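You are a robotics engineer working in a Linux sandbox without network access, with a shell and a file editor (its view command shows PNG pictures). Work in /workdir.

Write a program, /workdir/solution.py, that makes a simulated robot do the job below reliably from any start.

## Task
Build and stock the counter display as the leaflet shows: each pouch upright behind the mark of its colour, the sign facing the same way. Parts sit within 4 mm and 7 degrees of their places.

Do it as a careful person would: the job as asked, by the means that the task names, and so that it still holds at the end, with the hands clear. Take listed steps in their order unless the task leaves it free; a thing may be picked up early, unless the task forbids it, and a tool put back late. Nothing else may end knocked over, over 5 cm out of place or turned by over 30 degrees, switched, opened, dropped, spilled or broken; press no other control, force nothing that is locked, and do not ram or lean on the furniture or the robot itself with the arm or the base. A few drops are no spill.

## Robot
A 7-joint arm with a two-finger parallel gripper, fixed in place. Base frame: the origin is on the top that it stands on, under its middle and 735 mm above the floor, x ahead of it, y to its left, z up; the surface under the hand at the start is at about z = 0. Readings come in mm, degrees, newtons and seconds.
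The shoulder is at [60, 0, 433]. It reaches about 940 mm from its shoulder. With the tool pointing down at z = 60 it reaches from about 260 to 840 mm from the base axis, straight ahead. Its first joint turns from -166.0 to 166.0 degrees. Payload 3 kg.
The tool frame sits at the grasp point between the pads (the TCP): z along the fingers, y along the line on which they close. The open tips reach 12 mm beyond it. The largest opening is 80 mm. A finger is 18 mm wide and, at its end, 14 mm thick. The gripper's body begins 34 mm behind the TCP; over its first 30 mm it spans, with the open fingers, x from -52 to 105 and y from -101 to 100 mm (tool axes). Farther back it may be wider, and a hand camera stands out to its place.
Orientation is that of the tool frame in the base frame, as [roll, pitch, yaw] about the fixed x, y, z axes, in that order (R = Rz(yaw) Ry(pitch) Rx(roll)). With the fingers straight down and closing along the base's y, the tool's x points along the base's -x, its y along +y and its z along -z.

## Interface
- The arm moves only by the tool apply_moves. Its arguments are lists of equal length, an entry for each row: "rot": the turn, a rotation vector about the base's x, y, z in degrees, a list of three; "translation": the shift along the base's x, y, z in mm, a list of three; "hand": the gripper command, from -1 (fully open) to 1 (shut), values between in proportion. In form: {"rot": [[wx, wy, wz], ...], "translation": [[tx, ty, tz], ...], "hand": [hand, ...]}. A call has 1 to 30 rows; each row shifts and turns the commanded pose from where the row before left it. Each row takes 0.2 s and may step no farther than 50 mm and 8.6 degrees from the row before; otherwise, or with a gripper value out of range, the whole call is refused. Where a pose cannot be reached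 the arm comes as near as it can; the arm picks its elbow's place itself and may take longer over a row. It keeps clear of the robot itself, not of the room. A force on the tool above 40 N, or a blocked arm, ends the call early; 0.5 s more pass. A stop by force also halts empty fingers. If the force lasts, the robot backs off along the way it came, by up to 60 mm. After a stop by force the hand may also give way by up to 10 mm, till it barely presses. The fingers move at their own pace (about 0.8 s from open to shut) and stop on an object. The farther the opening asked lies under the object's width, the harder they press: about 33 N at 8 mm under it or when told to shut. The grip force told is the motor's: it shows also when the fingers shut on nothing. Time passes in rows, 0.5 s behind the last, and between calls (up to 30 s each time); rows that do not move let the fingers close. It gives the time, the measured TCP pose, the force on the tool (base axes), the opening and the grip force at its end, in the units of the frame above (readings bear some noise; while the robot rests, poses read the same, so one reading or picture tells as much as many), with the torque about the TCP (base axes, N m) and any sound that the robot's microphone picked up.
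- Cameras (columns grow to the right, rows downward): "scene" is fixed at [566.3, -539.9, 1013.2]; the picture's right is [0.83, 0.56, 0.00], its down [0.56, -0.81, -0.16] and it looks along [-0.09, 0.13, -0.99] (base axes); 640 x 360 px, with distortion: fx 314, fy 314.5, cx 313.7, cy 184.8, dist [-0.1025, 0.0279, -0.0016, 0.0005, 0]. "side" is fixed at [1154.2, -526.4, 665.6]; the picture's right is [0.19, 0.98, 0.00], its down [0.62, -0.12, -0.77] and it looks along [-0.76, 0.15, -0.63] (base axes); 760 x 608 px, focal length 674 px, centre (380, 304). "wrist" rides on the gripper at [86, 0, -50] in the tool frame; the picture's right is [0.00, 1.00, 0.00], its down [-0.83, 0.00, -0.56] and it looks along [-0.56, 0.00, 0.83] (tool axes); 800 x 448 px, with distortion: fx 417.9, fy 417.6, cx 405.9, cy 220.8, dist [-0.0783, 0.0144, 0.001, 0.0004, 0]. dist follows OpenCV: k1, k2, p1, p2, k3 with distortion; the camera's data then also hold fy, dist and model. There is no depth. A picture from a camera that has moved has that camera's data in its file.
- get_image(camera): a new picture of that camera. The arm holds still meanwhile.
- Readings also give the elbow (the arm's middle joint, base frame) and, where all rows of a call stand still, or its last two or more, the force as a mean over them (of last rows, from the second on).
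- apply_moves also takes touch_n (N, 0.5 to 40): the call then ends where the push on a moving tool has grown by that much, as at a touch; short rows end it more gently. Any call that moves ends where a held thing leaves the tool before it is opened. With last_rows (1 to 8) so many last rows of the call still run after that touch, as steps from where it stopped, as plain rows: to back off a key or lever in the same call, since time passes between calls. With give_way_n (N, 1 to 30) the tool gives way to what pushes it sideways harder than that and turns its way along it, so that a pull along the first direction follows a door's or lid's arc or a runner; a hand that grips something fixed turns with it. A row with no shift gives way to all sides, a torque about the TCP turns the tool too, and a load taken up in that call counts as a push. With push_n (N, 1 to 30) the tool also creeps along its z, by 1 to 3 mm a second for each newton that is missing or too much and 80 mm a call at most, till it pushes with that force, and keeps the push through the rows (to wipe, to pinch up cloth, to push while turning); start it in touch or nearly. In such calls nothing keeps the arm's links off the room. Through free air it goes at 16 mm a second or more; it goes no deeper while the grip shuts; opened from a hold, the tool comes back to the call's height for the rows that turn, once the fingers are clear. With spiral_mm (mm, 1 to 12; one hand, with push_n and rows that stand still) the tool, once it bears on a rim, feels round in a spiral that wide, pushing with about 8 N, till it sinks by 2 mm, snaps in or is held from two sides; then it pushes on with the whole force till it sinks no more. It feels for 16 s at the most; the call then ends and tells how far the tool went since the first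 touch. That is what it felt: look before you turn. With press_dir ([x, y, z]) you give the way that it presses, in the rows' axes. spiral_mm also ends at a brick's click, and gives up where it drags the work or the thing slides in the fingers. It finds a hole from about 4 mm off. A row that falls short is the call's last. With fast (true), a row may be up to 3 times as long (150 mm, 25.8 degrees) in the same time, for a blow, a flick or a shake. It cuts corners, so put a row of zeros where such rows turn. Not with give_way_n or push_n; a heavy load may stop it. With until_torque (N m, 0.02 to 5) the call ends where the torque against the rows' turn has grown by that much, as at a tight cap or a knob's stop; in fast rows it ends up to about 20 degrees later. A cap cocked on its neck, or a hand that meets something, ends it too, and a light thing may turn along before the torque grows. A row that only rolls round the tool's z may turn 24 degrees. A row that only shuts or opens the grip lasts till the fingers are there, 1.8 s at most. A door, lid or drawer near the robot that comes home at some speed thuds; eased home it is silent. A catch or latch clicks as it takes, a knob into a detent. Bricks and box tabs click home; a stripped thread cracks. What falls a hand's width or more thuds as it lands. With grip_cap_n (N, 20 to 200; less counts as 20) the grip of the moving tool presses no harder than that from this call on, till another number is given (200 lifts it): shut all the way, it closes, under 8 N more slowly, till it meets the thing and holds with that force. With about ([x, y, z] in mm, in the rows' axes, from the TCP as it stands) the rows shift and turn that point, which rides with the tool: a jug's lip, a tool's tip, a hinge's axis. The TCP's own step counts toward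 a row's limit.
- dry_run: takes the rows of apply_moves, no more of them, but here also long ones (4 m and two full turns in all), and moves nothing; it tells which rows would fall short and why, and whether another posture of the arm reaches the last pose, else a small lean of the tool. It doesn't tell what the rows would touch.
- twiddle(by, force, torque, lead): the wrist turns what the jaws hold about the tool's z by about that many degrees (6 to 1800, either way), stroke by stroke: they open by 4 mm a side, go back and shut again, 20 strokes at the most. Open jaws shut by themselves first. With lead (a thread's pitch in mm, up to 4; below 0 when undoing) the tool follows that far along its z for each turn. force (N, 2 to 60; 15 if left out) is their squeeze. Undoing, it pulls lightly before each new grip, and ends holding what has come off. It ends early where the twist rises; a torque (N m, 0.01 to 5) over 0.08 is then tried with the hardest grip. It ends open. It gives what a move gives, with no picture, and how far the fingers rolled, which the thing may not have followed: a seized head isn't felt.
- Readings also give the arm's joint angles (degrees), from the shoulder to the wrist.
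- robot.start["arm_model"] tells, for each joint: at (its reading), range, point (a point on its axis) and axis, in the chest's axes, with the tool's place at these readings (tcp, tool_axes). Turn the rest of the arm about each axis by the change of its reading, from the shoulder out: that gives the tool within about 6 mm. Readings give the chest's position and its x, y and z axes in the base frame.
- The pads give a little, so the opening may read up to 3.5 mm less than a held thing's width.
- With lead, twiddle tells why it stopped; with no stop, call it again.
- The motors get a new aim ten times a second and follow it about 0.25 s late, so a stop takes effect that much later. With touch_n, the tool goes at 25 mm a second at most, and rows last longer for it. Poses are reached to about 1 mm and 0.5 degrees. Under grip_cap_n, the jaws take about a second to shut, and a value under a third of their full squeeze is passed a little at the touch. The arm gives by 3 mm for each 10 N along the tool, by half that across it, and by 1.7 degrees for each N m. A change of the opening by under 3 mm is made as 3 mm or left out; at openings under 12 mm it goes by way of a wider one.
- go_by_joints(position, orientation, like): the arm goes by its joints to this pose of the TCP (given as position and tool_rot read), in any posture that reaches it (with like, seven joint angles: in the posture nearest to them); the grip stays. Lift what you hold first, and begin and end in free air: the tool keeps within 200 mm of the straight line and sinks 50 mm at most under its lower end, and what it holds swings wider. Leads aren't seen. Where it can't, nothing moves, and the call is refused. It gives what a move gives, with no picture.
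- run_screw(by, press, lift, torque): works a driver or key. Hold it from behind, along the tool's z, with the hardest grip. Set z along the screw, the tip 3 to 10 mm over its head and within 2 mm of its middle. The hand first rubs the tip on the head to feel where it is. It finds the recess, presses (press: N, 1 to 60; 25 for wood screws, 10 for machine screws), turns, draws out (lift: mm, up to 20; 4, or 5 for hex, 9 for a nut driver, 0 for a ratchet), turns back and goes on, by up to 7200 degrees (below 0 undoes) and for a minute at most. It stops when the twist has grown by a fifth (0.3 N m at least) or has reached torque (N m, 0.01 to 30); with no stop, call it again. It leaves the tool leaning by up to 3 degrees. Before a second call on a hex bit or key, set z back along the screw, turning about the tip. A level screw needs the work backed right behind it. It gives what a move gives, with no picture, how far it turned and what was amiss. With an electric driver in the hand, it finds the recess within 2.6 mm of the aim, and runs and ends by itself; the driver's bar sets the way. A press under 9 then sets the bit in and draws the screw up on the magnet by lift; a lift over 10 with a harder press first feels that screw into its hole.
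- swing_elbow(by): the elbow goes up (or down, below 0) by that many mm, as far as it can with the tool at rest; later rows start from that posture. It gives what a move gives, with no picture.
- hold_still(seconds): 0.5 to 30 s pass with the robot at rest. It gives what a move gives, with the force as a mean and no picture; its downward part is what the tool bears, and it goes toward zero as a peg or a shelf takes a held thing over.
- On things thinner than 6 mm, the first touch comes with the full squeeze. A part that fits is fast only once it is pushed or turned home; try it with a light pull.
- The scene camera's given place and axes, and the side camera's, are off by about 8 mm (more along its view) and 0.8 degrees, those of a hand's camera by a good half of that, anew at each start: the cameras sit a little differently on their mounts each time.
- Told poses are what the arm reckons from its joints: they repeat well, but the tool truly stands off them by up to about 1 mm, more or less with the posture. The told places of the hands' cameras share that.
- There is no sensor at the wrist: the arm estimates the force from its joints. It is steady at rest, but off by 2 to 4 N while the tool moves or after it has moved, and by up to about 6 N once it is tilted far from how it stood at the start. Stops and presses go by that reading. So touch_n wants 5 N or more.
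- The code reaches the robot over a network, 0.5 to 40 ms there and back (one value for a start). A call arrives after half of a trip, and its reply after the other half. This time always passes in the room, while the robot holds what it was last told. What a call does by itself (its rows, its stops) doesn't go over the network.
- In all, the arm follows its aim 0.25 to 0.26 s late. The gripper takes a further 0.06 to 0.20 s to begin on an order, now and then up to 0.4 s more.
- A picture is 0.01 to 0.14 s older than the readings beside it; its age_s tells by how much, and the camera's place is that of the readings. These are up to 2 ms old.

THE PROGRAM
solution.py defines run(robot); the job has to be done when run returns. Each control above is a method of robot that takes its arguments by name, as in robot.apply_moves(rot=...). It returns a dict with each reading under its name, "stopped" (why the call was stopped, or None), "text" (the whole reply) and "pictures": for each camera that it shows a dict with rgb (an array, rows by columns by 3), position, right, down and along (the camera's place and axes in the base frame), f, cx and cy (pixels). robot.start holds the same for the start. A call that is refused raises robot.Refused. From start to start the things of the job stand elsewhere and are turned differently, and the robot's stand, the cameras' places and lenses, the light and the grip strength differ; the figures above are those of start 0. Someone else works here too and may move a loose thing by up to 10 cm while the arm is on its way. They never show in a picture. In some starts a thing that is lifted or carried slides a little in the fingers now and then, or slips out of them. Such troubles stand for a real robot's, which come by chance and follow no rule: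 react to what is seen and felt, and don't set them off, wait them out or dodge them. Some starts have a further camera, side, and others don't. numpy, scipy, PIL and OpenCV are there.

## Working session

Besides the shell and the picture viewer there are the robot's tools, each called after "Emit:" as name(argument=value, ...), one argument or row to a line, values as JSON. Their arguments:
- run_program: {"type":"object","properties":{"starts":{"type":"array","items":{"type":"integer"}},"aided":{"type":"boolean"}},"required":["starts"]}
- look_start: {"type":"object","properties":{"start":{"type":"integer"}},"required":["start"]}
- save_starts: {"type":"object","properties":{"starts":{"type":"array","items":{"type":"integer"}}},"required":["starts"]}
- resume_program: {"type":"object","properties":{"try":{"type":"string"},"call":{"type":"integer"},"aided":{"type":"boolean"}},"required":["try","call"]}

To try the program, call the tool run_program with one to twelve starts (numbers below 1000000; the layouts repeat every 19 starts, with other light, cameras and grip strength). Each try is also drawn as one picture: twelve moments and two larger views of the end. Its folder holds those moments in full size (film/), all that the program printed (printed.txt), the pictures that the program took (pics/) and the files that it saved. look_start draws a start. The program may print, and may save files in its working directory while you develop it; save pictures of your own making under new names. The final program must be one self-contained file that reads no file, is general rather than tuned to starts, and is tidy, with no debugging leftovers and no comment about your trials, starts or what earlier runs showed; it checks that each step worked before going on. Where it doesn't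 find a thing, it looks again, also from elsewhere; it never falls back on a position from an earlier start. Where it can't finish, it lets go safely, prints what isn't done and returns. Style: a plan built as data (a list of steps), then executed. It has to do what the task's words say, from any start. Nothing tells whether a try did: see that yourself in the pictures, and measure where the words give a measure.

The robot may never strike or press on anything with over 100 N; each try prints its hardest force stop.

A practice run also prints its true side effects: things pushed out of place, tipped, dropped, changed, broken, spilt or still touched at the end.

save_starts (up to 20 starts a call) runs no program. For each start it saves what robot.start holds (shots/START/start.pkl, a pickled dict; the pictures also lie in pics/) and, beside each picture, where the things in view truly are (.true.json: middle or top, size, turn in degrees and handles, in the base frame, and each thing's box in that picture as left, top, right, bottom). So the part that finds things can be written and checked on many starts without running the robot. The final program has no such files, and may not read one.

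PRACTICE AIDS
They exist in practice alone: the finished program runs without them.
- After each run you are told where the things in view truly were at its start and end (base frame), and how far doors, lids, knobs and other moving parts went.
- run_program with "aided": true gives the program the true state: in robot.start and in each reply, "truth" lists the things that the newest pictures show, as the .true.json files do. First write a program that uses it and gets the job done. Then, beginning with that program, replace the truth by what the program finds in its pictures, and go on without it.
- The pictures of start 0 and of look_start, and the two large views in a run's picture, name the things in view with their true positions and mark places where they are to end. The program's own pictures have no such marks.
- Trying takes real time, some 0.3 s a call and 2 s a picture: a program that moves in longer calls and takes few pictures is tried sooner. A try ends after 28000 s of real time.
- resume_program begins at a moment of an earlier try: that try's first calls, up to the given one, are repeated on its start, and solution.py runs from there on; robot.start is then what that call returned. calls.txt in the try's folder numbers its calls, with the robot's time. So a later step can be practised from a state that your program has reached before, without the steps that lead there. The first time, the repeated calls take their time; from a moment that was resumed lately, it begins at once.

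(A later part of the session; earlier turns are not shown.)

```bash
cd /workdir; cat src/60_job.py
```

```text
# ---------------------------------------------------------------- getting about and looking

ALL_ROUND = np.arange(0, 360, 30)
ASKANCE = np.array([60, -60, 90, -90, 120, -120, 30, -30])


def heading_of(tool):
    return yaw_of(tool @ spin(z=90)) - 90


class Workplace:
    """What is known to stand about and to be in the hand, and the moves and looks that rest on that."""

    def __init__(self, robot):
        self.arm = Arm(robot)
        self.planner = Planner(self.arm.kinematics)
        self.things = []        # the base, the leaflet and all known parts but the held one
        self.base = None
        self.held = None
        self.grasp = None       # how the held part was taken, or where it last slid to
        self.grip = None        # the tool in the frame of the held part, as last seen
        self.grip_seen = False  # whether the last picture showed that

    def others(self, thing):
        return [other for other in self.things if other is not thing]

    def built(self):
        return [thing for thing in self.things if thing.step]

    def loose(self):
        return [thing for thing in self.things if thing.kind in PARTS and not thing.step]

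    def hand(self):
        return Hand(self.grasp.width if self.held else self.arm.asked_opening, self.held, self.grip)

    def move(self, *goals, **options):
        stopped = self.arm.glide(*goals, **options)
        if stopped:
            raise Trouble(f'a move was stopped: {stopped}')

    def rise(self, height=CRUISE):
        path = self.planner.climb(self.arm.aim, self.arm.joints, self.hand(), cloud_of(self.things), height)
        self.move(*[tool for tool, _ in path[1:]])

    def travel(self, goal):
        """To a pose in free air: straight if that is easy, else up, over by the joints, and down."""
        arm, hand, cloud = self.arm, self.hand(), cloud_of(self.things)
        if self.planner.straight(arm.aim, goal, arm.joints, hand, cloud):
            return self.move(goal)
        joints, strain = arm.kinematics.solve([goal])
        if np.isinf(strain[0]):
            raise Trouble('a pose is out of reach')
        steady = self.held and (self.grasp.seat is not None or self.grip_seen or self.held.kind is POUCH)
        low = steady and any(thing.kind is LEAFLET for thing in self.things)
        up, down = self.planner.arch((arm.aim, arm.joints), (goal, joints[0]), hand, cloud, CARRY if low else CRUISE)
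        self.move(*[tool for tool, _ in up[1:]])
        stopped = arm.swing(*down[0])
        if stopped:
            raise Trouble(f'a swing was stopped: {stopped}')
        self.move(*[tool for tool, _ in down[1:]])

    def look(self):
        view = self.arm.look()
        if self.held:
            self.measure_grip(view)
            view.carried = [replace(self.held, pose=view.tool @ inv(self.grip))]
        return view

    def look_at(self, target, distance, headings=ALL_ROUND, count=1, over=0):
        camera = self.arm.told_mount @ spin(x=7, y=22 if self.held else 0)
        tools = self.planner.vantages(target, distance, headings, camera, self.hand(), cloud_of(self.things),
                                      count, over)
        bearing = self.arm.kinematics.bearing(target)
        views = []
        for tool in sorted(tools, key=lambda tool: wrap(bearing - heading_of(tool) + 45)):
            self.travel(tool)
            views.append(self.look())
        return views

    def fit(self, thing, views, doubt=STILL):
        """Fits a thing that is not in the hand; the doubt's x runs along it."""
        place = thing.pose if thing.step or thing.astray else levelled(thing.pose, thing.kind.floor)
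        return fit_edges(views, thing.shape, place, doubt, self.others(thing), thing.kind.axes)

    def holds(self):
        return 0.4 * self.grasp.width < self.arm.opening < self.grasp.width + (7 if self.held.astray else 3)

    def measure_grip(self, view):
        """Where the held part sits between the pads: as it was taken, or slid and swung down by its weight.

        Of a pouch, only a sideways offset or a large change can be told, and nothing while its body is squeezed.
        """
        kind, taken = self.held.kind, self.grasp.grip
        if not self.holds():
            raise Trouble(f'the {kind.name} has left the hand')
        if kind is POUCH and self.grasp.seat is None:
            return
        place = view.tool @ inv(taken)
        hanging = taken @ shift(z=5) @ spin(y=math.degrees(math.atan2(*-view.tool[2, [0, 2]])))
        fit = firm = fit_edges([view], kind.shape, place, FIRM, self.things, taken)
        for doubt in (SLID, SWUNG, TWISTED)[:2 + (self.grasp.seat is None)] if firm.support < 1.1 * kind.sure else ():
            loose = fit_edges([view], kind.shape, place, doubt, self.things, hanging)
            if loose.support > fit.support + 0.15 and loose.count > 0.6 * firm.count:
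                fit = loose
        self.grip_seen, grip = fit.good(0.42, 15), inv(fit.pose) @ view.tool
        if self.grip_seen and kind is POUCH and np.linalg.norm(gap(taken, grip)) < 11:
            self.grip = taken @ shift(y=0.7 * difference(taken, grip)[1])
        elif self.grip_seen:
            self.grip, self.grasp = grip, self.grasp if fit is firm else replace(self.grasp, grip=grip)

    def measure_display(self, views):
        """Corrects the display's pose, and the views' by it.  Where little of the base shows, its parts must."""
        fit = self.fit(self.base, views)
        if fit.good(0.65):
            self.move_display(fit.pose)
            for view in views if len(views) > 1 else ():
                own = self.fit(self.base, [view], REGISTERED)
                view.eye = self.base.pose @ inv(own.pose) @ view.eye if own.good() else view.eye
            return
        fits = [fit] + [self.fit(part, views) for part in self.built() if part.kind is not POUCH]
        if sum(fit.count * (0.55 - fit.support) for fit in fits) > 8:
            raise Trouble('the display is not where it was')

    def move_display(self, place):
        change = place @ inv(self.base.pose)
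        for thing in [self.base] + self.built():
            thing.pose = change @ thing.pose


class Scout(Workplace):
    """Finds the base, the leaflet and the loose parts."""

    def __init__(self, robot):
        super().__init__(robot)
        self.calibrated = False
        self.views = []         # the pictures of the last survey
        self.former = []        # parts as they were last known, before they were to be found anew
        self.voids = []         # places where a part that was lowered met nothing
        self.refuted = {}       # for each flavour, the places where the last survey found no pouch behind its colour

    def scan(self, target, distance, headings=ALL_ROUND, count=1, over=CRUISE - 15):
        views = self.look_at(target, distance, headings, count, min(over, 200) if self.held else over)
        self.views += views
        return views

    def overview_hints(self, kinds):
        view = self.arm.overview()
        gaze = apply(view.eye, (0, 0, -view.eye[2, 3] / view.eye[2, 2]))
        found = [guess for kind in kinds for guess in guesses([view], kind, gaze, 510, 5)[:6]]
        return [(score, thing.middle) for score, thing in found] + [(0.1, place) for place in ring(gaze, 200)]

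    def find_display(self):
        visited = []
        for _ in range(5):
            headings = ALL_ROUND
            if self.base and not visited:
                lead = self.base.middle
                headings = yaw_of(self.base.pose) + 90 + np.array([0, 25, -25, 50, -50, 75, -75])
            else:
                lead = next_lead(self.overview_hints([BASE]), visited)
            visited.append(lead)
            views = self.scan(lead, 440, np.roll(headings, 4 * len(visited) - 4))
            if views and self.spot_display(views, lead) and self.pin_display():
                return
        raise Trouble('the base is not to be found')

    def spot_display(self, views, centre):
        kind = replace(BASE, colourings=(self.base.colours,)) if self.calibrated else BASE
        candidates = [guess for _, guess in guesses(views, kind, centre, 240, 4)[:4]] + [self.base] * self.calibrated
        fits = []
        for guess in candidates:
            parts = [replace(part, pose=guess.pose @ inv(self.base.pose) @ part.pose) for part in self.built()]
            fits.append((fit_edges(views, BASE.shape, guess.pose, ROUGH, parts), guess))
        fit, guess = max(fits, key=lambda fit: fit[0].support, default=(Fit(None), None))
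        if not fit.good(0.52 if self.calibrated else 0.6, 60):
            return False
        if self.base is None:
            self.base = guess
            self.things.append(guess)
        self.base.colours = guess.colours
        self.move_display(fit.pose)
        return True

    def pin_display(self):
        """Measures the base closely.  The first time, it also shows how the hand camera sits on its mount."""
        arm = self.arm
        if self.calibrated:
            fit = self.fit(self.base, self.scan(self.base.middle, 350, count=2, over=190), (3, 3, 0.6, 0.3, 0.3, 1))
            if fit.good(0.52):
                self.move_display(fit.pose)
            return fit.good(0.52)
        views = self.scan(self.base.middle, 310, count=6, over=190)
        mount, place, quality = calibrate(views, BASE.shape, self.base.pose, arm.mount)
        if len(views) > 2 and quality > 0.8:
            arm.mount, self.base.pose, self.calibrated = mount, place, True
            for view in self.views:
                view.eye = view.told @ mount
            arm.counter_tint = counter_tint(views, self.base)
            for view in self.views:
                view.counter_tint = arm.counter_tint
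        return self.calibrated

    def colours_for(self, step):
        return step.kind.colourings[0] if step.mark is None else (self.base.colours[step.mark],) * 3

    def missing(self):
        """How many parts of each kind and colouring are not known."""
        return (Counter((step.kind, self.colours_for(step)) for step in PLAN)
                - Counter((thing.kind, thing.colours) for thing in self.things))

    def recall_parts(self):
        """Takes note of the parts that are still where they were last known."""
        unseen = self.former[::-1]
        while unseen:
            lead = next_lead([(1, part.middle) for part in unseen], [])
            near = [part for part in unseen if math.dist(part.middle, lead) < 200]
            unseen = [part for part in unseen if part not in near]
            views = self.scan(lead, 420, count=3)
            for part in near:
                others = self.things + [other for other in near if not part.overlaps(other)]
                place = part.pose if part.astray else levelled(part.pose, part.kind.floor)
                fit = fit_edges(views, part.shape, place, ADRIFT if part.astray else NUDGED, others, part.kind.axes)
                if part.kind.proved(fit, -0.06 * (part.kind is POUCH)) and fit.ample() and self.missing()[part.kind, part.colours]:
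                    part.pose = fit.pose
                    if not any(part.overlaps(other) for other in self.things if other.kind is part.kind):
                        self.things.append(part)
                        self.former.remove(part)

    def find_parts(self):
        visited = []
        while self.missing() and len(visited) < 9:
            kinds = [kind for kind in PARTS if any(kind is wanted for wanted, _ in self.missing())]
            hints = [(0.7 if thing.astray else 1.0, thing.middle) for thing in self.former if thing.kind in kinds]
            if len(visited) > 3 or not hints:
                hunches = self.overview_hints(kind for kind in kinds if kind is not SIDE)
                hunches += [(0.35, thing.middle) for thing in self.loose()]
                hunches += [(0.2, place) for place in ring(self.base.middle, 280)]
                hints += [hunch for hunch in hunches if 140 < math.dist(hunch[1], self.base.middle) < 480]
                hints += [(0.3, self.base.middle)] * (len(visited) > 3)
            lead = next_lead(hints, visited)
            views = self.scan(lead, 420, ALL_ROUND + 15 * len(visited), count=3)
            visited.append(lead)
            if views and not self.spot_standing(views, kinds, lead) and (self.former or len(visited) > 3):
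                self.spot_fallen(views, kinds, lead)

    def admit(self, part, views):
        """Takes note of a part that has been found.  A sign must also show which way it faces."""
        if part.kind is SIGN:
            part.pose = facing(views, part, self.things)
        if part.pose is not None and self.missing()[part.kind, part.colours]:
            self.things.append(part)

    def spot_standing(self, views, kinds, centre):
        found = []
        for kind in kinds:
            count = sum(count for (wanted, _), count in self.missing().items() if wanted is kind)
            found += identify(views, kind, centre, self.things + found, count)
        for part in found:
            others = self.things + [other for other in found if other is not part]
            level = levelled(part.pose, part.kind.floor)
            fit, upended = (fit_edges(views, part.shape, place, STILL, others, part.kind.axes)
                            for place in (level, level @ shift(z=2 * part.shape.middle[2]) @ spin(x=180)))
            part.pose = fit.pose
            if part.kind.proved(fit, -0.06) and fit.ample() and fit.support > upended.support - 0.02:
                self.admit(part, views)
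        return any(part in self.things for part in found)

    def close_in(self, views, colour, centre):
        """The fit of a fallen pouch, or None.  It is told by its label, in a closer look where its colour shows."""
        evidence = Evidence(views, POUCH, colour, centre, self.things)
        for _ in range(3):
            places = list(filter(evidence.possible, evidence.search(280, self.refuted[colour])))
            if not places:
                return None
            middle = apply(places[0], POUCH.shape.middle)
            close = self.look_at(middle, 230, count=4, over=100)
            fit = close and find_astray(close, POUCH, colour, middle, 50, self.things)
            if fit:
                return fit
            self.refuted[colour].append(middle)
        return None

    def spot_fallen(self, views, kinds, centre):
        for kind, colours in sorted(self.missing().elements(), key=lambda wanted: kinds.index(wanted[0])):
            fit = (self.close_in(views, colours[0], centre) if kind is POUCH
                   else find_astray(views, kind, colours[0], centre, 280, self.things))
            if fit:
                standing = tilt_of(fit.pose) < 4 and abs(fit.pose[2, 3] - kind.floor) < 2.5
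                self.admit(Thing(kind, fit.pose, colours, astray=not standing), views)

    def find_leaflet(self):
        former = [thing for thing in self.things if thing.kind is LEAFLET]
< truncated lines 295-379 >
...ift(z=-8) @ start, pace=3, touch_n=TOUCH) and (arm.tool - start)[2, 3] < 8:
            arm.glide(shift(z=-1.5) @ arm.aim)
            arm.glide(shift(*(end - start)[:3, 3]) @ arm.aim, pace=5, touch_n=2 * TOUCH)
            part.pose = shift(*(arm.tool - start)[:2, 3]) @ part.pose
        self.move(shift(z=40) @ arm.aim, pace=10)
        self.survey()

    def locate(self, part, views, doubt):
        fit = self.fit(part, views, doubt)
        if doubt is ADRIFT:
            far = self.fit(replace(part, pose=self.fit(part, views, 4 * np.array(doubt)).pose), views, doubt)
            fit = far if far.support > fit.support + 0.05 else fit
        if not (fit.good(part.kind.sure - 0.12, 10) if doubt is ACROSS else part.kind.proved(fit, 0.08)):
            raise Trouble(f'the {part.kind.name} is not where it was')
        part.pose = fit.pose

    def take(self, part, grasp, step):
        arm = self.arm
        if abs(arm.asked_opening - grasp.ajar) > 1:
            arm.grip(grasp.ajar)
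        if not part.step:
            headings = ALL_ROUND if part.astray else heading_of(grasp.pick(part.pose)) + ASKANCE
            views, planned = self.look_at(part.middle, 150 + part.shape.radius, headings, 2 + part.astray), part.pose
            self.locate(part, views, ADRIFT if part.astray else STILL)
            if np.linalg.norm(gap(planned, part.pose)) > 8:
                return
        self.tried[step].append(grasp.grip)
        self.misses += 1
        self.travel(grasp.pick(part.pose, grasp.depth + 18))
        if grasp.seat is not None:
            self.locate(part, [self.look()], ACROSS)
        goal = grasp.pick(part.pose)
        self.move(grasp.pick(part.pose, grasp.depth + 4))
        if grasp.seat is None:
            arm.trim(grasp.pick(part.pose, grasp.depth + 4))
        stopped = arm.glide(goal, pace=4, touch_n=TOUCH)
        short = difference(arm.tool, goal)[2] if stopped else 0.0
        if short > grasp.spare + 1:
            self.move(grasp.pick(part.pose, grasp.depth + 18), pace=10)
            raise Trouble(f'the fingers met something at the {part.kind.name}')
        if not stopped and grasp.seat is not None:
            arm.trim(goal)
        arm.grip(0)
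        self.things.remove(part)
        self.held, self.grasp = part, replace(grasp, grip=grasp.grip @ shift(z=-short))
        self.grip, part.step, part.seated = self.grasp.grip, None, None
        if not self.holds():
            raise Trouble(f'the fingers did not get the {part.kind.name}')
        self.move(shift(z=22) @ arm.aim, pace=5)
        self.look()
        self.misses = 0

    def release(self, opening, retreat):
        part, self.held = self.held, None
        self.things.append(part)
        self.arm.grip(opening)
        self.move(retreat, pace=10)

    def lower(self, floor):
        """Lowers the held part till it bears, which is to be with the tool at about some height, and lets it go."""
        arm, part, touched = self.arm, self.held, np.inf
        for beyond in (16, 24, 32, 40):
            stopped = arm.glide(shift(z=floor - beyond - arm.tool[2, 3]) @ arm.aim, pace=1.5, touch_n=TOUCH)
            if stopped and (arm.tool[2, 3] < floor + 3.5 or arm.tool[2, 3] > touched - 2):
                break
            touched = arm.tool[2, 3] if stopped else np.inf
        if not stopped:
            self.voids.append(arm.tool[:3, 3])
            self.move(shift(z=80) @ arm.aim, pace=10)
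            raise Trouble(f'the {part.kind.name} finds no footing')
        part.pose, part.astray = arm.tool @ inv(self.grip), True
        self.move(shift(z=1.5) @ arm.aim)
        part.pose = grounded(part.kind, laid(part.kind, part.pose))
        self.release(self.grasp.ajar, arm.aim @ shift(z=-50))

    def set_down(self, step):
        """Stands the held part on bare counter, where it can be taken anew."""
        self.rise(CARRY)
        self.look()
        place = self.planner.park(self.held, self.grip, self.grasp.ajar, step, self.base.pose, self.things, self.ground())
        if place is None:
            raise Trouble(f'there is no room to set the {self.held.kind.name} down')
        self.travel(shift(z=35) @ place @ self.grip)
        self.look()
        self.move(shift(z=10) @ place @ self.grip, pace=8)
        self.arm.trim(shift(z=10) @ place @ self.grip)
        self.lower((place @ self.grip)[2, 3])

    def sink(self):
        self.lower(self.arm.tool[2, 3] - self.hand().lowest(self.arm.tool))

    def tool_for(self, place):
        """The tool's pose with the held part at a pose in the base's frame."""
        return self.base.pose @ place @ self.grip

    def height_over(self, place):
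        return (self.arm.tool - self.tool_for(place))[2, 3]

    def sight(self):
        """Measures the held part and the display in one picture.  Returns the part's pose in the base's frame."""
        view = self.look()
        if not self.grip_seen and self.held.kind is not POUCH:
            raise Trouble(f'the {self.held.kind.name} is not in the hand as it was')
        self.measure_display([view])
        return inv(self.base.pose) @ view.tool @ inv(self.grip)

    def feel(self, *places, touch=TOUCH):
        """Moves the held part slowly through poses in the base's frame.  False if it meets something."""
        lag = self.arm.aim @ inv(self.arm.tool)
        return not self.arm.glide(*[lag @ self.tool_for(place) for place in places], pace=2, touch_n=touch)

    def hover(self, place, lead, keen=(0, 0, 0)):
        self.move(self.tool_for(place), pace=6)
        self.arm.trim(self.tool_for(place), apply(inv(self.grip), lead), self.base.pose[:3, :3] @ keen)

    def slot_in(self, seat, entry, hop):
        """A side has next to no play, so its back corner goes in first and is drawn to the slot's end.

        The slot's inner wall has a gap, so the front is splayed toward the outer wall, which guides it.
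        """
        corner, (aside, beyond, splay) = shift(y=53), hop

        def tilted(y, z, tilt=0, splay=0):
            return shift(aside, y, entry + z) @ seat @ corner @ spin(-tilt, 0, np.sign(seat[0, 3]) * splay) @ inv(corner)

        self.hover(tilted(-2.5, 1.5, 5, splay), corner[:3, 3], keen=(1, 0, 0))
        if self.feel(tilted(-2.5, -4.5, 5, splay)) or self.height_over(tilted(-2.5, -2.5, 5)) < 0:
            self.feel(tilted(beyond, -4.5, 4, splay), tilted(beyond + 0.3, -4.5, 1, splay / 2), tilted(0.8, -7),
                      tilted(0.3, -entry - 2), touch=TOUCH + 2)

    def tip_in(self, seat, entry, hop):
        """The step block's ends don't show while it is held, so one goes in well short and makes room for the other."""
        end = math.copysign(1, hop[0])
        corner = (90.3 * end, 0, 0)

        def tilted(x, z, tilt):
            return shift(x * end, 0, entry + z) @ seat @ shift(*corner) @ spin(y=tilt * end) @ inv(shift(*corner))

        self.hover(tilted(-6, 3, 4), corner)
        self.feel(tilted(-6, -7, 4), tilted(2.5, -7, 4), tilted(2.5, -7, 0), tilted(0, -10, 0))

    def set_in(self, step, seat, height, hop):
        """Straight down.  No notch guides a pouch, so it is lined up once more while it still hangs free."""
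        x, y = hop[0] + step.berth * (height > 0.9 * step.entry), hop[1]
        self.hover(shift(x, y, height) @ seat, (0, 0, 0))
        end = shift(*np.clip(hop, -1, 1), 3 if step.kind is POUCH else -1.5) @ seat
        free = self.feel(*[shift(x, y, height - 13) @ seat] * int(height > 17), end)
        over = self.height_over(seat) + (0 if free else 3)
        if step.kind is POUCH and over < step.kind.slack + 2:
            self.arm.trim(self.tool_for(shift(z=over) @ seat), apply(inv(self.grip), POUCH.shape.middle))
            self.feel(shift(z=-0.7) @ seat)

    def seat(self, step):
        """Puts the held part into its seat and lets it go."""
        part = self.held
        options = self.planner.seatable([replace(self.grasp, grip=self.grip)], step, self.base.pose,
                                        cloud_of(self.things), least=0.3)
        if not options:
            raise Trouble(f'the {part.kind.name} cannot be seated as it is held')
        grasp = min(options, key=lambda option: option.cost)
        aside = shift(y=-85) if step.kind is STEP else shift(x=step.berth)
        self.travel(self.tool_for(aside @ shift(z=CARRY - step.seat[2]) @ grasp.seat))
        self.sight()
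        self.move(self.tool_for(aside @ shift(z=step.entry + 9) @ grasp.seat), pace=20)
        self.sight()
        height = step.entry + 4
        for hop in step.kind.hops:
            if gap(self.grip, grasp.grip)[1] > 9:
                raise Trouble(f'the {part.kind.name} has turned in the hand')
            if step.kind is SIDE:
                self.slot_in(grasp.seat, step.entry, hop)
            elif step.kind is STEP and height > step.entry:
                self.tip_in(grasp.seat, step.entry, hop)
            else:
                self.set_in(step, grasp.seat, height, hop)
            place = self.sight()
            short = np.abs(apply(place, part.shape.corners) - apply(grasp.seat, part.shape.corners))[:, 2].max()
            if short < step.kind.slack:
                part.pose = levelled(self.base.pose @ place, self.base.pose[2, 3] + step.seat[2])
                part.step, part.astray, self.reviewed = step, False, False
                return self.release(step.kind.ajar, shift(z=step.kind.depth + 12) @ self.arm.aim)
            height = step.entry + 3 if step.kind is SIDE else short + 6
            self.move(shift(z=max(0, grasp.seat[2, 3] + height - place[2, 3])) @ self.arm.aim, pace=6)
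        raise Trouble(f'the {step.name} will not go in')

    def judge(self, part, views, tolerance, width=1.0):
        """Measures a part in the display."""
        turn = 180 * round(yaw_of(inv(self.base.pose) @ part.pose) / 180)
        goal = self.base.pose @ shift(*part.step.seat) @ spin(z=turn)
        fit = fit_edges(views, part.shape, part.pose, width * np.array(part.kind.play), self.others(part))
        part.seated = None
        if fit.count > 15 and part.kind.proved(fit, 0.1):
            middle = shift(*part.shape.middle)
            x, y, z, *turn = difference(goal @ middle, fit.pose @ middle)
            part.pose = fit.pose
            part.seated = bool(math.hypot(x, y) < tolerance and abs(z) < 3 and np.linalg.norm(turn) < 5.5)

    def inspect(self, part, tolerance):
        """Checks that a part sits as it should, with a second, fuller look if it seems not to."""
        headings, views = heading_of(self.arm.aim) + ASKANCE, []
        for width in (1.0, 2.5):
            views += self.look_at(part.middle, 270, ALL_ROUND if views else headings, count=2 + bool(views))
            self.measure_display(views)
            self.judge(part, views, tolerance, width)
            if part.seated:
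                return
        if part.seated is None:
            step, part.step, part.astray = part.step, None, True
            self.forget([part])
            raise Trouble(f'the {step.name} is not to be seen in its place')
        print(f'Setback: the {part.step.name} does not sit as it should')

    def review(self):
        """Checks the display, all but what the rails have shut in; what is in doubt counts as not done."""
        views = self.look_at(apply(self.base.pose, (0, 0, 80)), 330, count=3)
        self.measure_display(views)
        shut_in = (SIDE, STEP) if any(part.kind is RAIL for part in self.built()) else ()
        for part in self.built():
            if part.seated and part.kind not in shut_in:
                self.judge(part, views, 3.5)
                part.seated = part.seated or None
        self.reviewed = True

    def placed(self, step):
        return next((part for part in self.built() if part.step is step), None)

    def perform(self, step):
        """Takes a step one stage on: a stray is stood up, any other part is seated and checked."""
        if not self.held and (not self.placed(step) or self.placed(step).seated is False):
            self.fetch(step)
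        if self.held:
            (self.set_down if self.grasp.seat is None else self.seat)(step)
        if self.placed(step):
            self.inspect(self.placed(step), 2.7 if len(self.tried[step]) < 2 else 3.5)

    def check_hand(self):
        """Opens a hand that has lost its part, and notes where that was."""
        if self.held and not self.holds():
            part, self.held, self.reviewed = self.held, None, False
            part.pose, part.astray = shift(*self.arm.tool[:2, 3]) @ inv(shift(*part.shape.middle)), True
            self.former.append(part)
            self.arm.grip(self.grasp.ajar)

    def recover(self, step):
        """Looks all over anew.  A part that gives trouble twice in one hold is set down."""
        self.check_hand()
        twice, self.troubled = self.held and self.held is self.troubled, self.held
        self.survey()
        if twice:
            self.set_down(step)
        if self.built() and not self.held and not self.reviewed:
            self.review()

    def undone(self):
        return [step for step in PLAN if not any(part.step is step and part.seated for part in self.things)]

    def next_step(self):
        """The first step that is not done, but the order within a row of pouches is free."""
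        first, *rest = self.undone() or PLAN[-1:]
        row = [step for step in rest if step.kind is POUCH and step.seat[1:] == first.seat[1:]]
        return min([first] + row, key=lambda step: step in self.put_off)

    def note_setback(self, trouble):
        print(f'Setback: {trouble}')
        self.arm.aim = self.arm.tool

    def work(self):
        stages, unsure = Counter(), True
        while self.undone() or not self.reviewed:
            step = self.next_step()
            stages[step] += 1
            if stages[step] > 22:
                return
            try:
                if unsure:
                    self.recover(step)
                elif self.undone():
                    self.perform(step)
                else:
                    self.review()
                unsure = False
            except (Trouble, self.arm.robot.Refused) as trouble:
                self.note_setback(trouble)
                unsure = True

    def withdraw(self):
        """Leaves the hand empty and clear of all.  A part that can't be set down is lowered where it is."""
        for let_go in (lambda: self.set_down(self.next_step()), self.sink, None):
            try:
                self.check_hand()
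                if self.held and let_go:
                    let_go()
                self.rise()
                return
            except (Trouble, self.arm.robot.Refused) as trouble:
                self.note_setback(trouble)

    def run(self):
        self.work()
        self.withdraw()
        undone = ', '.join(step.name for step in self.undone())
        print(f'Not done: {undone}' if undone else 'The display is done.')


def run(robot):
    Job(robot).run()
```

```bash
cd /workdir; sed -n 292,382p src/60_job.py; cat src/00_head.py src/25_kinds.py
```

```text
    def find_leaflet(self):
        former = [thing for thing in self.things if thing.kind is LEAFLET]
        rest = [thing for thing in self.things if thing not in former]
        leaflet = leaflet_in(self.views, self.base.middle, rest)
        self.things = rest + ([leaflet] if leaflet else former)

    def forget(self, parts):
        self.former += parts
        self.things = [thing for thing in self.things if thing not in parts]

    def survey(self):
        """Finds all anew; with a part in the hand, only the display."""
        self.rise()
        if self.held:
            return self.find_display()
        self.views, self.refuted = [], defaultdict(list)
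        self.find_display()
        self.forget(self.loose())
        self.recall_parts()
        self.find_parts()
        self.find_leaflet()
        self.former = self.former if self.missing() else []

    def ground(self):
        """Points on the counter, and how far each is from anything that was not seen to be bare counter."""
        grid = plane_grid(self.base.middle, 520, 10)
        values, seen = coloured(self.views, 'counter', grid, self.things)
        bare = ((values > 0.2).sum(0) > 0.6 * seen.sum(0)) & (seen.sum(0) > 1)
        fixed = cloud_of([thing for thing in self.things if thing.kind not in PARTS])
        for edge in counter_edges(View(self.arm.robot.start['pictures']['scene']), self.base.middle, fixed):
            bare &= apply(inv(edge), grid)[..., 0] < -8
        for void in self.voids:
            bare &= np.linalg.norm((grid - void)[..., :2], axis=2) > 90
        for part in self.loose():
            skin = apply(part.pose, part.shape.skin)
            if skin[:, 2].min() < 3 and part.astray:
                bare |= cKDTree(skin[:, :2]).query(grid[..., :2])[0] < 10
        labels = cv2.connectedComponents(cv2.medianBlur(bare.astype(np.uint8), 3), connectivity=4)[1]
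        counter = np.isin(labels, labels[np.linalg.norm(grid - self.base.middle, axis=2) < 150]) & (labels > 0)
        return grid.reshape(-1, 3), 10 * cv2.distanceTransform(counter.astype(np.uint8), cv2.DIST_L2, 3).ravel()


# ---------------------------------------------------------------- the job

class Job(Scout):
    def __init__(self, robot):
        super().__init__(robot)
        self.tried = defaultdict(list)  # for each step, the grips with which it has been begun
        self.put_off = set()            # the steps for which no part could be taken
        self.misses = 0                 # how often in a row a part was not got
        self.troubled = None            # the part that was in the hand at the last setback
        self.reviewed = False           # whether the whole display has been checked since it last changed

    def select(self, parts, step):
        """One of the parts and the grasp for it, or None.  The back row gets the pouches that are harder to take."""
        options = [(part, self.planner.choose(part, step, self.base.pose, self.others(part), self.tried[step]))
                   for part in parts]
        sense = -1 if step.kind is POUCH and not self.tried[step] else 1
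        return min((option for option in options if option[1]), key=lambda option: sense * option[1].cost, default=None)

    def fetch(self, step):
        """Takes a part for a step, a stray first.

        A stray that gives no hold is left till its neighbours have gone, if it is out of the way; else it is drawn clear.
        """
        parts = [part for part in self.built() if part.step is step] or [
            part for part in self.loose() if part.kind is step.kind and part.colours == self.colours_for(step)]
        strays, standing = ([part for part in parts if part.astray == astray] for astray in (True, False))
        choice = self.select(strays, step)
        if not choice and all(math.dist(part.middle, self.base.middle) > 170 for part in strays):
            choice = self.select(standing, step)
            if not choice and step not in self.put_off:
                return self.put_off.add(step)
        for part in strays if not choice or self.misses > 1 else ():
            stroke = self.planner.drag(part, step, self.base.pose, self.others(part), self.ground())
            if stroke:
                return self.draw_clear(part, *stroke)
        choice = choice or self.select(standing, step)
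        if not choice:
            raise Trouble(f'no {step.kind.name} can be taken' if parts else f'no {step.kind.name} is to be found')
        self.take(*choice, step)

    def draw_clear(self, part, start, end):
        arm, self.misses = self.arm, 0
        arm.grip(0)
        self.travel(shift(z=40) @ start)
        if arm.glide(shift(z=-8) @ start, pace=3, touch_n=TOUCH) and (arm.tool - start)[2, 3] < 8:
            arm.glide(shift(z=-1.5) @ arm.aim)
            arm.glide(shift(*(end - start)[:3, 3]) @ arm.aim, pace=5, touch_n=2 * TOUCH)
            part.pose = shift(*(arm.tool - start)[:2, 3]) @ part.pose
"""Builds and stocks the counter display.  Lengths are in mm, angles in degrees, forces in N."""
import math
from collections import Counter, defaultdict
from dataclasses import dataclass, replace
from functools import cached_property, lru_cache
from itertools import islice, permutations, product

import cv2
import numpy as np
from numpy.linalg import inv
from scipy.optimize import least_squares
from scipy.spatial import ConvexHull, cKDTree
from scipy.spatial.transform import Rotation

SIDE_X = 95.2
MARK_X = (-59.1, 0.0, 59.1)
EDGE_NOISE = 0.5
PITCHES = (0, -8, 8, -15, 15, -22, 22, -29, 29, -36, 36, -43, 43)
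LEANS = (0, 5, -5, 10, -10)
TOUCH = 7.0
FLAT = 14.0         # the cost of laying a part down, after which it has to be stood up yet
CARRY = 205.0       # a part that is carried so high clears all but the leaflet and the sign
CRUISE = 300.0      # nothing on the counter, the leaflet included, is this tall
COLOURS = {         # hue, its tolerance, and the purity from which a colour counts
    'red': (2, 14, 0.48), 'yellow': (45, 13, 0.57), 'green': (122, 40, 0.3),
    'pink': (335, 19, 0.35), 'blue': (217, 28, 0.38),
}
TINTS = {           # log(red / green) and log(green / blue) over those of the counter, and their tolerances
    'counter': (0, 0, 0.06, 0.085), 'paper': (-0.12, -0.15, 0.08, 0.09), 'card': (0.07, 0.25, 0.11, 0.17),
}
FLAVOURS = ('green', 'yellow', 'red')


# ---------------------------------------------------------------- the kit and the plan

@dataclass(frozen=True, eq=False)
class Kind:
    name: str
    shape: Shape
    patches: tuple = ()         # level cuts (x, y, half length, half width, z) in which its colour shows
    colourings: tuple = ()      # the colours that those patches may have
    floor: float = 6.0          # the height at which it stands at first
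    sure: float = 0.68          # the share of its edges that proves it to be there
    holds: tuple = ()           # places (x, y) on its upper edge where it may be held, the best first
    depth: float = 0.0          # how far under that edge the fingertips may go
    heading: float = 0.0        # of the hand, in the part's frame, for pads flat on its faces
    thickness: float = 5.5      # the opening when it is held there
    ajar: float = 13.0          # the opening with which the fingers go round it
    reversible: bool = False    # it may go in either way round
    hops: tuple = ()            # offsets (x, y) for each try at putting it in; a side's also hold its splay
    slack: float = 10.0         # it counts as home if it stops no farther over its seat
    play: tuple = (1.5, 1.5, 1.5, 1.5, 1, 1)    # the doubt of its pose once it is let go there
    spans: tuple = ()           # where it may be pinched if it has fallen: (x, y, z, axis, width)
    stances: tuple = ()         # how it may be set down: (cost, turn about x, turn about y)

    @property
    def axes(self):
        """A pose in its middle, with x along it."""
        return shift(*self.shape.middle) @ spin(z=self.heading)

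    def proved(self, fit, allowance=0.0):
        return fit.support > self.sure - allowance and fit.ends > 0.75 * self.sure - allowance / 2


def both_ways(*places, y=0):
    return ((0, y), *[(sign * x, y) for x in places for sign in (1, -1)])


def plain(*colours):
    return tuple((colour,) * 3 for colour in colours)


def board_spans(height):
    return tuple((x, 0, height / 2, axis, width) for axis, width in ((2, height), (1, 6))
                 for x in (0, 35, -35, 70, -70, 104, -104))


NUDGES = ((0, 0), (0, 0), (2.5, 0.8), (-2.5, -0.8), (2.5, -0.8), (-2.5, 0.8), (6, 0), (-6, 0), (11, 0), (-11, 0))
BOARD_STANCES = ((0, 0, 0), (3, 0, 90), (3, 0, -90), (FLAT, 90, 0), (FLAT, -90, 0))
BASE = Kind('base', base_shape(), tuple((x, -55, 25, 7, 24.6) for x in MARK_X), tuple(permutations(FLAVOURS)),
            floor=0.0)
SIDE = Kind('side', side_shape(), ((0, 0, 3, 51, 30), (0, 21, 3, 30, 75), (0, 40, 3, 12, 125)), plain('card'),
            holds=tuple((0, y) for y in (42, 34, 24, 12, 4)), depth=34, heading=90, slack=6,
            hops=((0, 2.3, 0.9), (0, 2.3, 0.9), (0.35, 3, 1.2), (-0.35, 2.3, 0.9), (0, 3, 1.2)),
            spans=((0, 42, 150, 1, 22), (0, -46, 28, 2, 56),
                   *[(0, y, z, 0, 6) for y, z in ((42, 140), (44, 85), (44, 10), (0, 10), (-44, 20), (2, 85))]),
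            stances=((0, 0, 0), (3, -90, 0), (FLAT, 0, 90), (FLAT, 0, -90)))
STEP = Kind('step block', step_shape(), ((0, 0, 89, 17, 46), (0, 16, 89, 3, 60)), plain('blue'),
            holds=both_ways(12, 24, 32, 38, y=16), depth=12, slack=5,
            hops=((0, 0), (0, 0), (-0.1, 0), (0, 0.8), (-0.1, -0.8), (0, 1.5), (0, -1.5)),
            spans=tuple((x, *span) for x in (0, 35, -35, 70, -70) for span in (
                (-10, 24, 2, 48), (16, 30.9, 2, 61.8), (0, 10, 1, 37.6), (0, 38, 1, 37.6))),
            stances=BOARD_STANCES)
RAIL = Kind('rail', board_shape(36), ((0, 0, 108, 3, 34), (0, 0, 108, 3, 24)), plain('pink'),
            holds=both_ways(8, 16, 24, 34), depth=24, reversible=True, hops=NUDGES,
            spans=board_spans(36), stances=BOARD_STANCES)
SIGN = Kind('sign', board_shape(68), ((0, 0, 108, 3, 66), (0, 0, 108, 3, 54)), plain('yellow'),
            holds=both_ways(8, 16, 24), depth=30, hops=NUDGES, spans=board_spans(68), stances=BOARD_STANCES)
POUCH = Kind('pouch', pouch_shape(), ((0, 0, 21, 3, 76), (0, 0, 21, 7, 64)), plain(*FLAVOURS), sure=0.38,
             holds=both_ways(6, 12), depth=11, thickness=1.1, ajar=9, reversible=True, play=(2.5, 1.5, 0.8, 0.4, 0.4, 1),
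             hops=((0, 0), (0, 0), (0, 1.5), (0, -1.5), (2, 0), (-2, 0), (0, 2.5), (0, -2.5)),
             spans=((0, 0, 54, 0, 55), (0, 0, 44, 0, 55), (0, 0, 25, 0, 55), (0, 0, 46, 1, 21), (0, 0, 20, 1, 21)),
             stances=((0, 0, 0), (0.5, 8, 0), (0.5, -8, 0), (5, 0, 90), (5, 0, -90), (FLAT, 90, 0), (FLAT, -90, 0)))
LEAFLET = Kind('leaflet', leaflet_shape(9), floor=0.0)
MARK = Kind('mark', Shape([box((-28, 28), (-66.5, -45), (0, 25))]))
PARTS = (SIGN, RAIL, SIDE, POUCH, STEP)
STANCES = (spin(), spin(y=90), spin(y=-90), spin(x=90), spin(x=-90), spin(x=180))


@dataclass(frozen=True)
class Step:
    name: str
    kind: Kind
    seat: tuple         # the middle of the part's foot, in the base's frame
    entry: float        # the height over the seat at which the part first comes between others
    mark: int = None    # the colour mark that a pouch stands behind
    berth: float = 0.0  # how far it keeps along x from its neighbour on the way in
    drops: range = range(1)     # how far over its seat it may be let go


def row_of_pouches(row, y, z, drops):
    return [Step(f'{row} {place} pouch', POUCH, (MARK_X[mark], y, z), 92, mark, 2 * (mark - 1), drops)
            for mark, place in ((1, 'middle'), (0, 'left'), (2, 'right'))]


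PLAN = [
    Step('left side', SIDE, (-SIDE_X, 0, 10), 14),
    Step('right side', SIDE, (SIDE_X, 0, 10), 14),
    Step('step block', STEP, (0, 8, 16), 126),
    Step('front rail', RAIL, (0, -40, 30), 36),
    Step('middle rail', RAIL, (0, -8, 70), 36),
    Step('back rail', RAIL, (0, 24, 105.2), 36),
    *row_of_pouches('back', 8.3, 64, drops=range(1)),
    *row_of_pouches('front', -24.3, 24, drops=range(15)),
    Step('sign', SIGN, (0, 40, 142), 36),
]


@dataclass(eq=False)
class Thing:
    kind: Kind
    pose: np.ndarray
    colours: tuple = None
    step: Step = None       # the step that has put it into the display
    seated: bool = None     # whether it sits there as it should; None till that is seen
    astray: bool = False    # it does not stand upright on its tray

    @property
    def shape(self):
        return self.kind.shape

    @property
    def middle(self):
        return apply(self.pose, self.shape.middle)

    def showing(self, colour):
        """What there is of a colour on it, as a list of things."""
        if self.kind is BASE and colour in FLAVOURS:
            return [Thing(MARK, self.pose @ shift(x=MARK_X[self.colours.index(colour)]))]
        return [self] * (self.kind is LEAFLET or colour == ('card' if self.kind is BASE else self.colours[0]))

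    def depths_in(self, other):
        """How deep each point of its skin lies inside another thing."""
        return -other.shape.distance(apply(inv(other.pose) @ self.pose, self.shape.skin))

    def overlaps(self, other):
        return (self.depths_in(other) > -2).mean() > 0.08

    def pierces(self, other):
        if self.kind is other.kind and math.dist(self.middle, other.middle) < 1.4 * self.shape.half.min():
            return True
        limit = 0.3 if self.kind is other.kind is POUCH else 0.04
        return other.kind is not LEAFLET and (self.depths_in(other) > 2.5).mean() > limit
```

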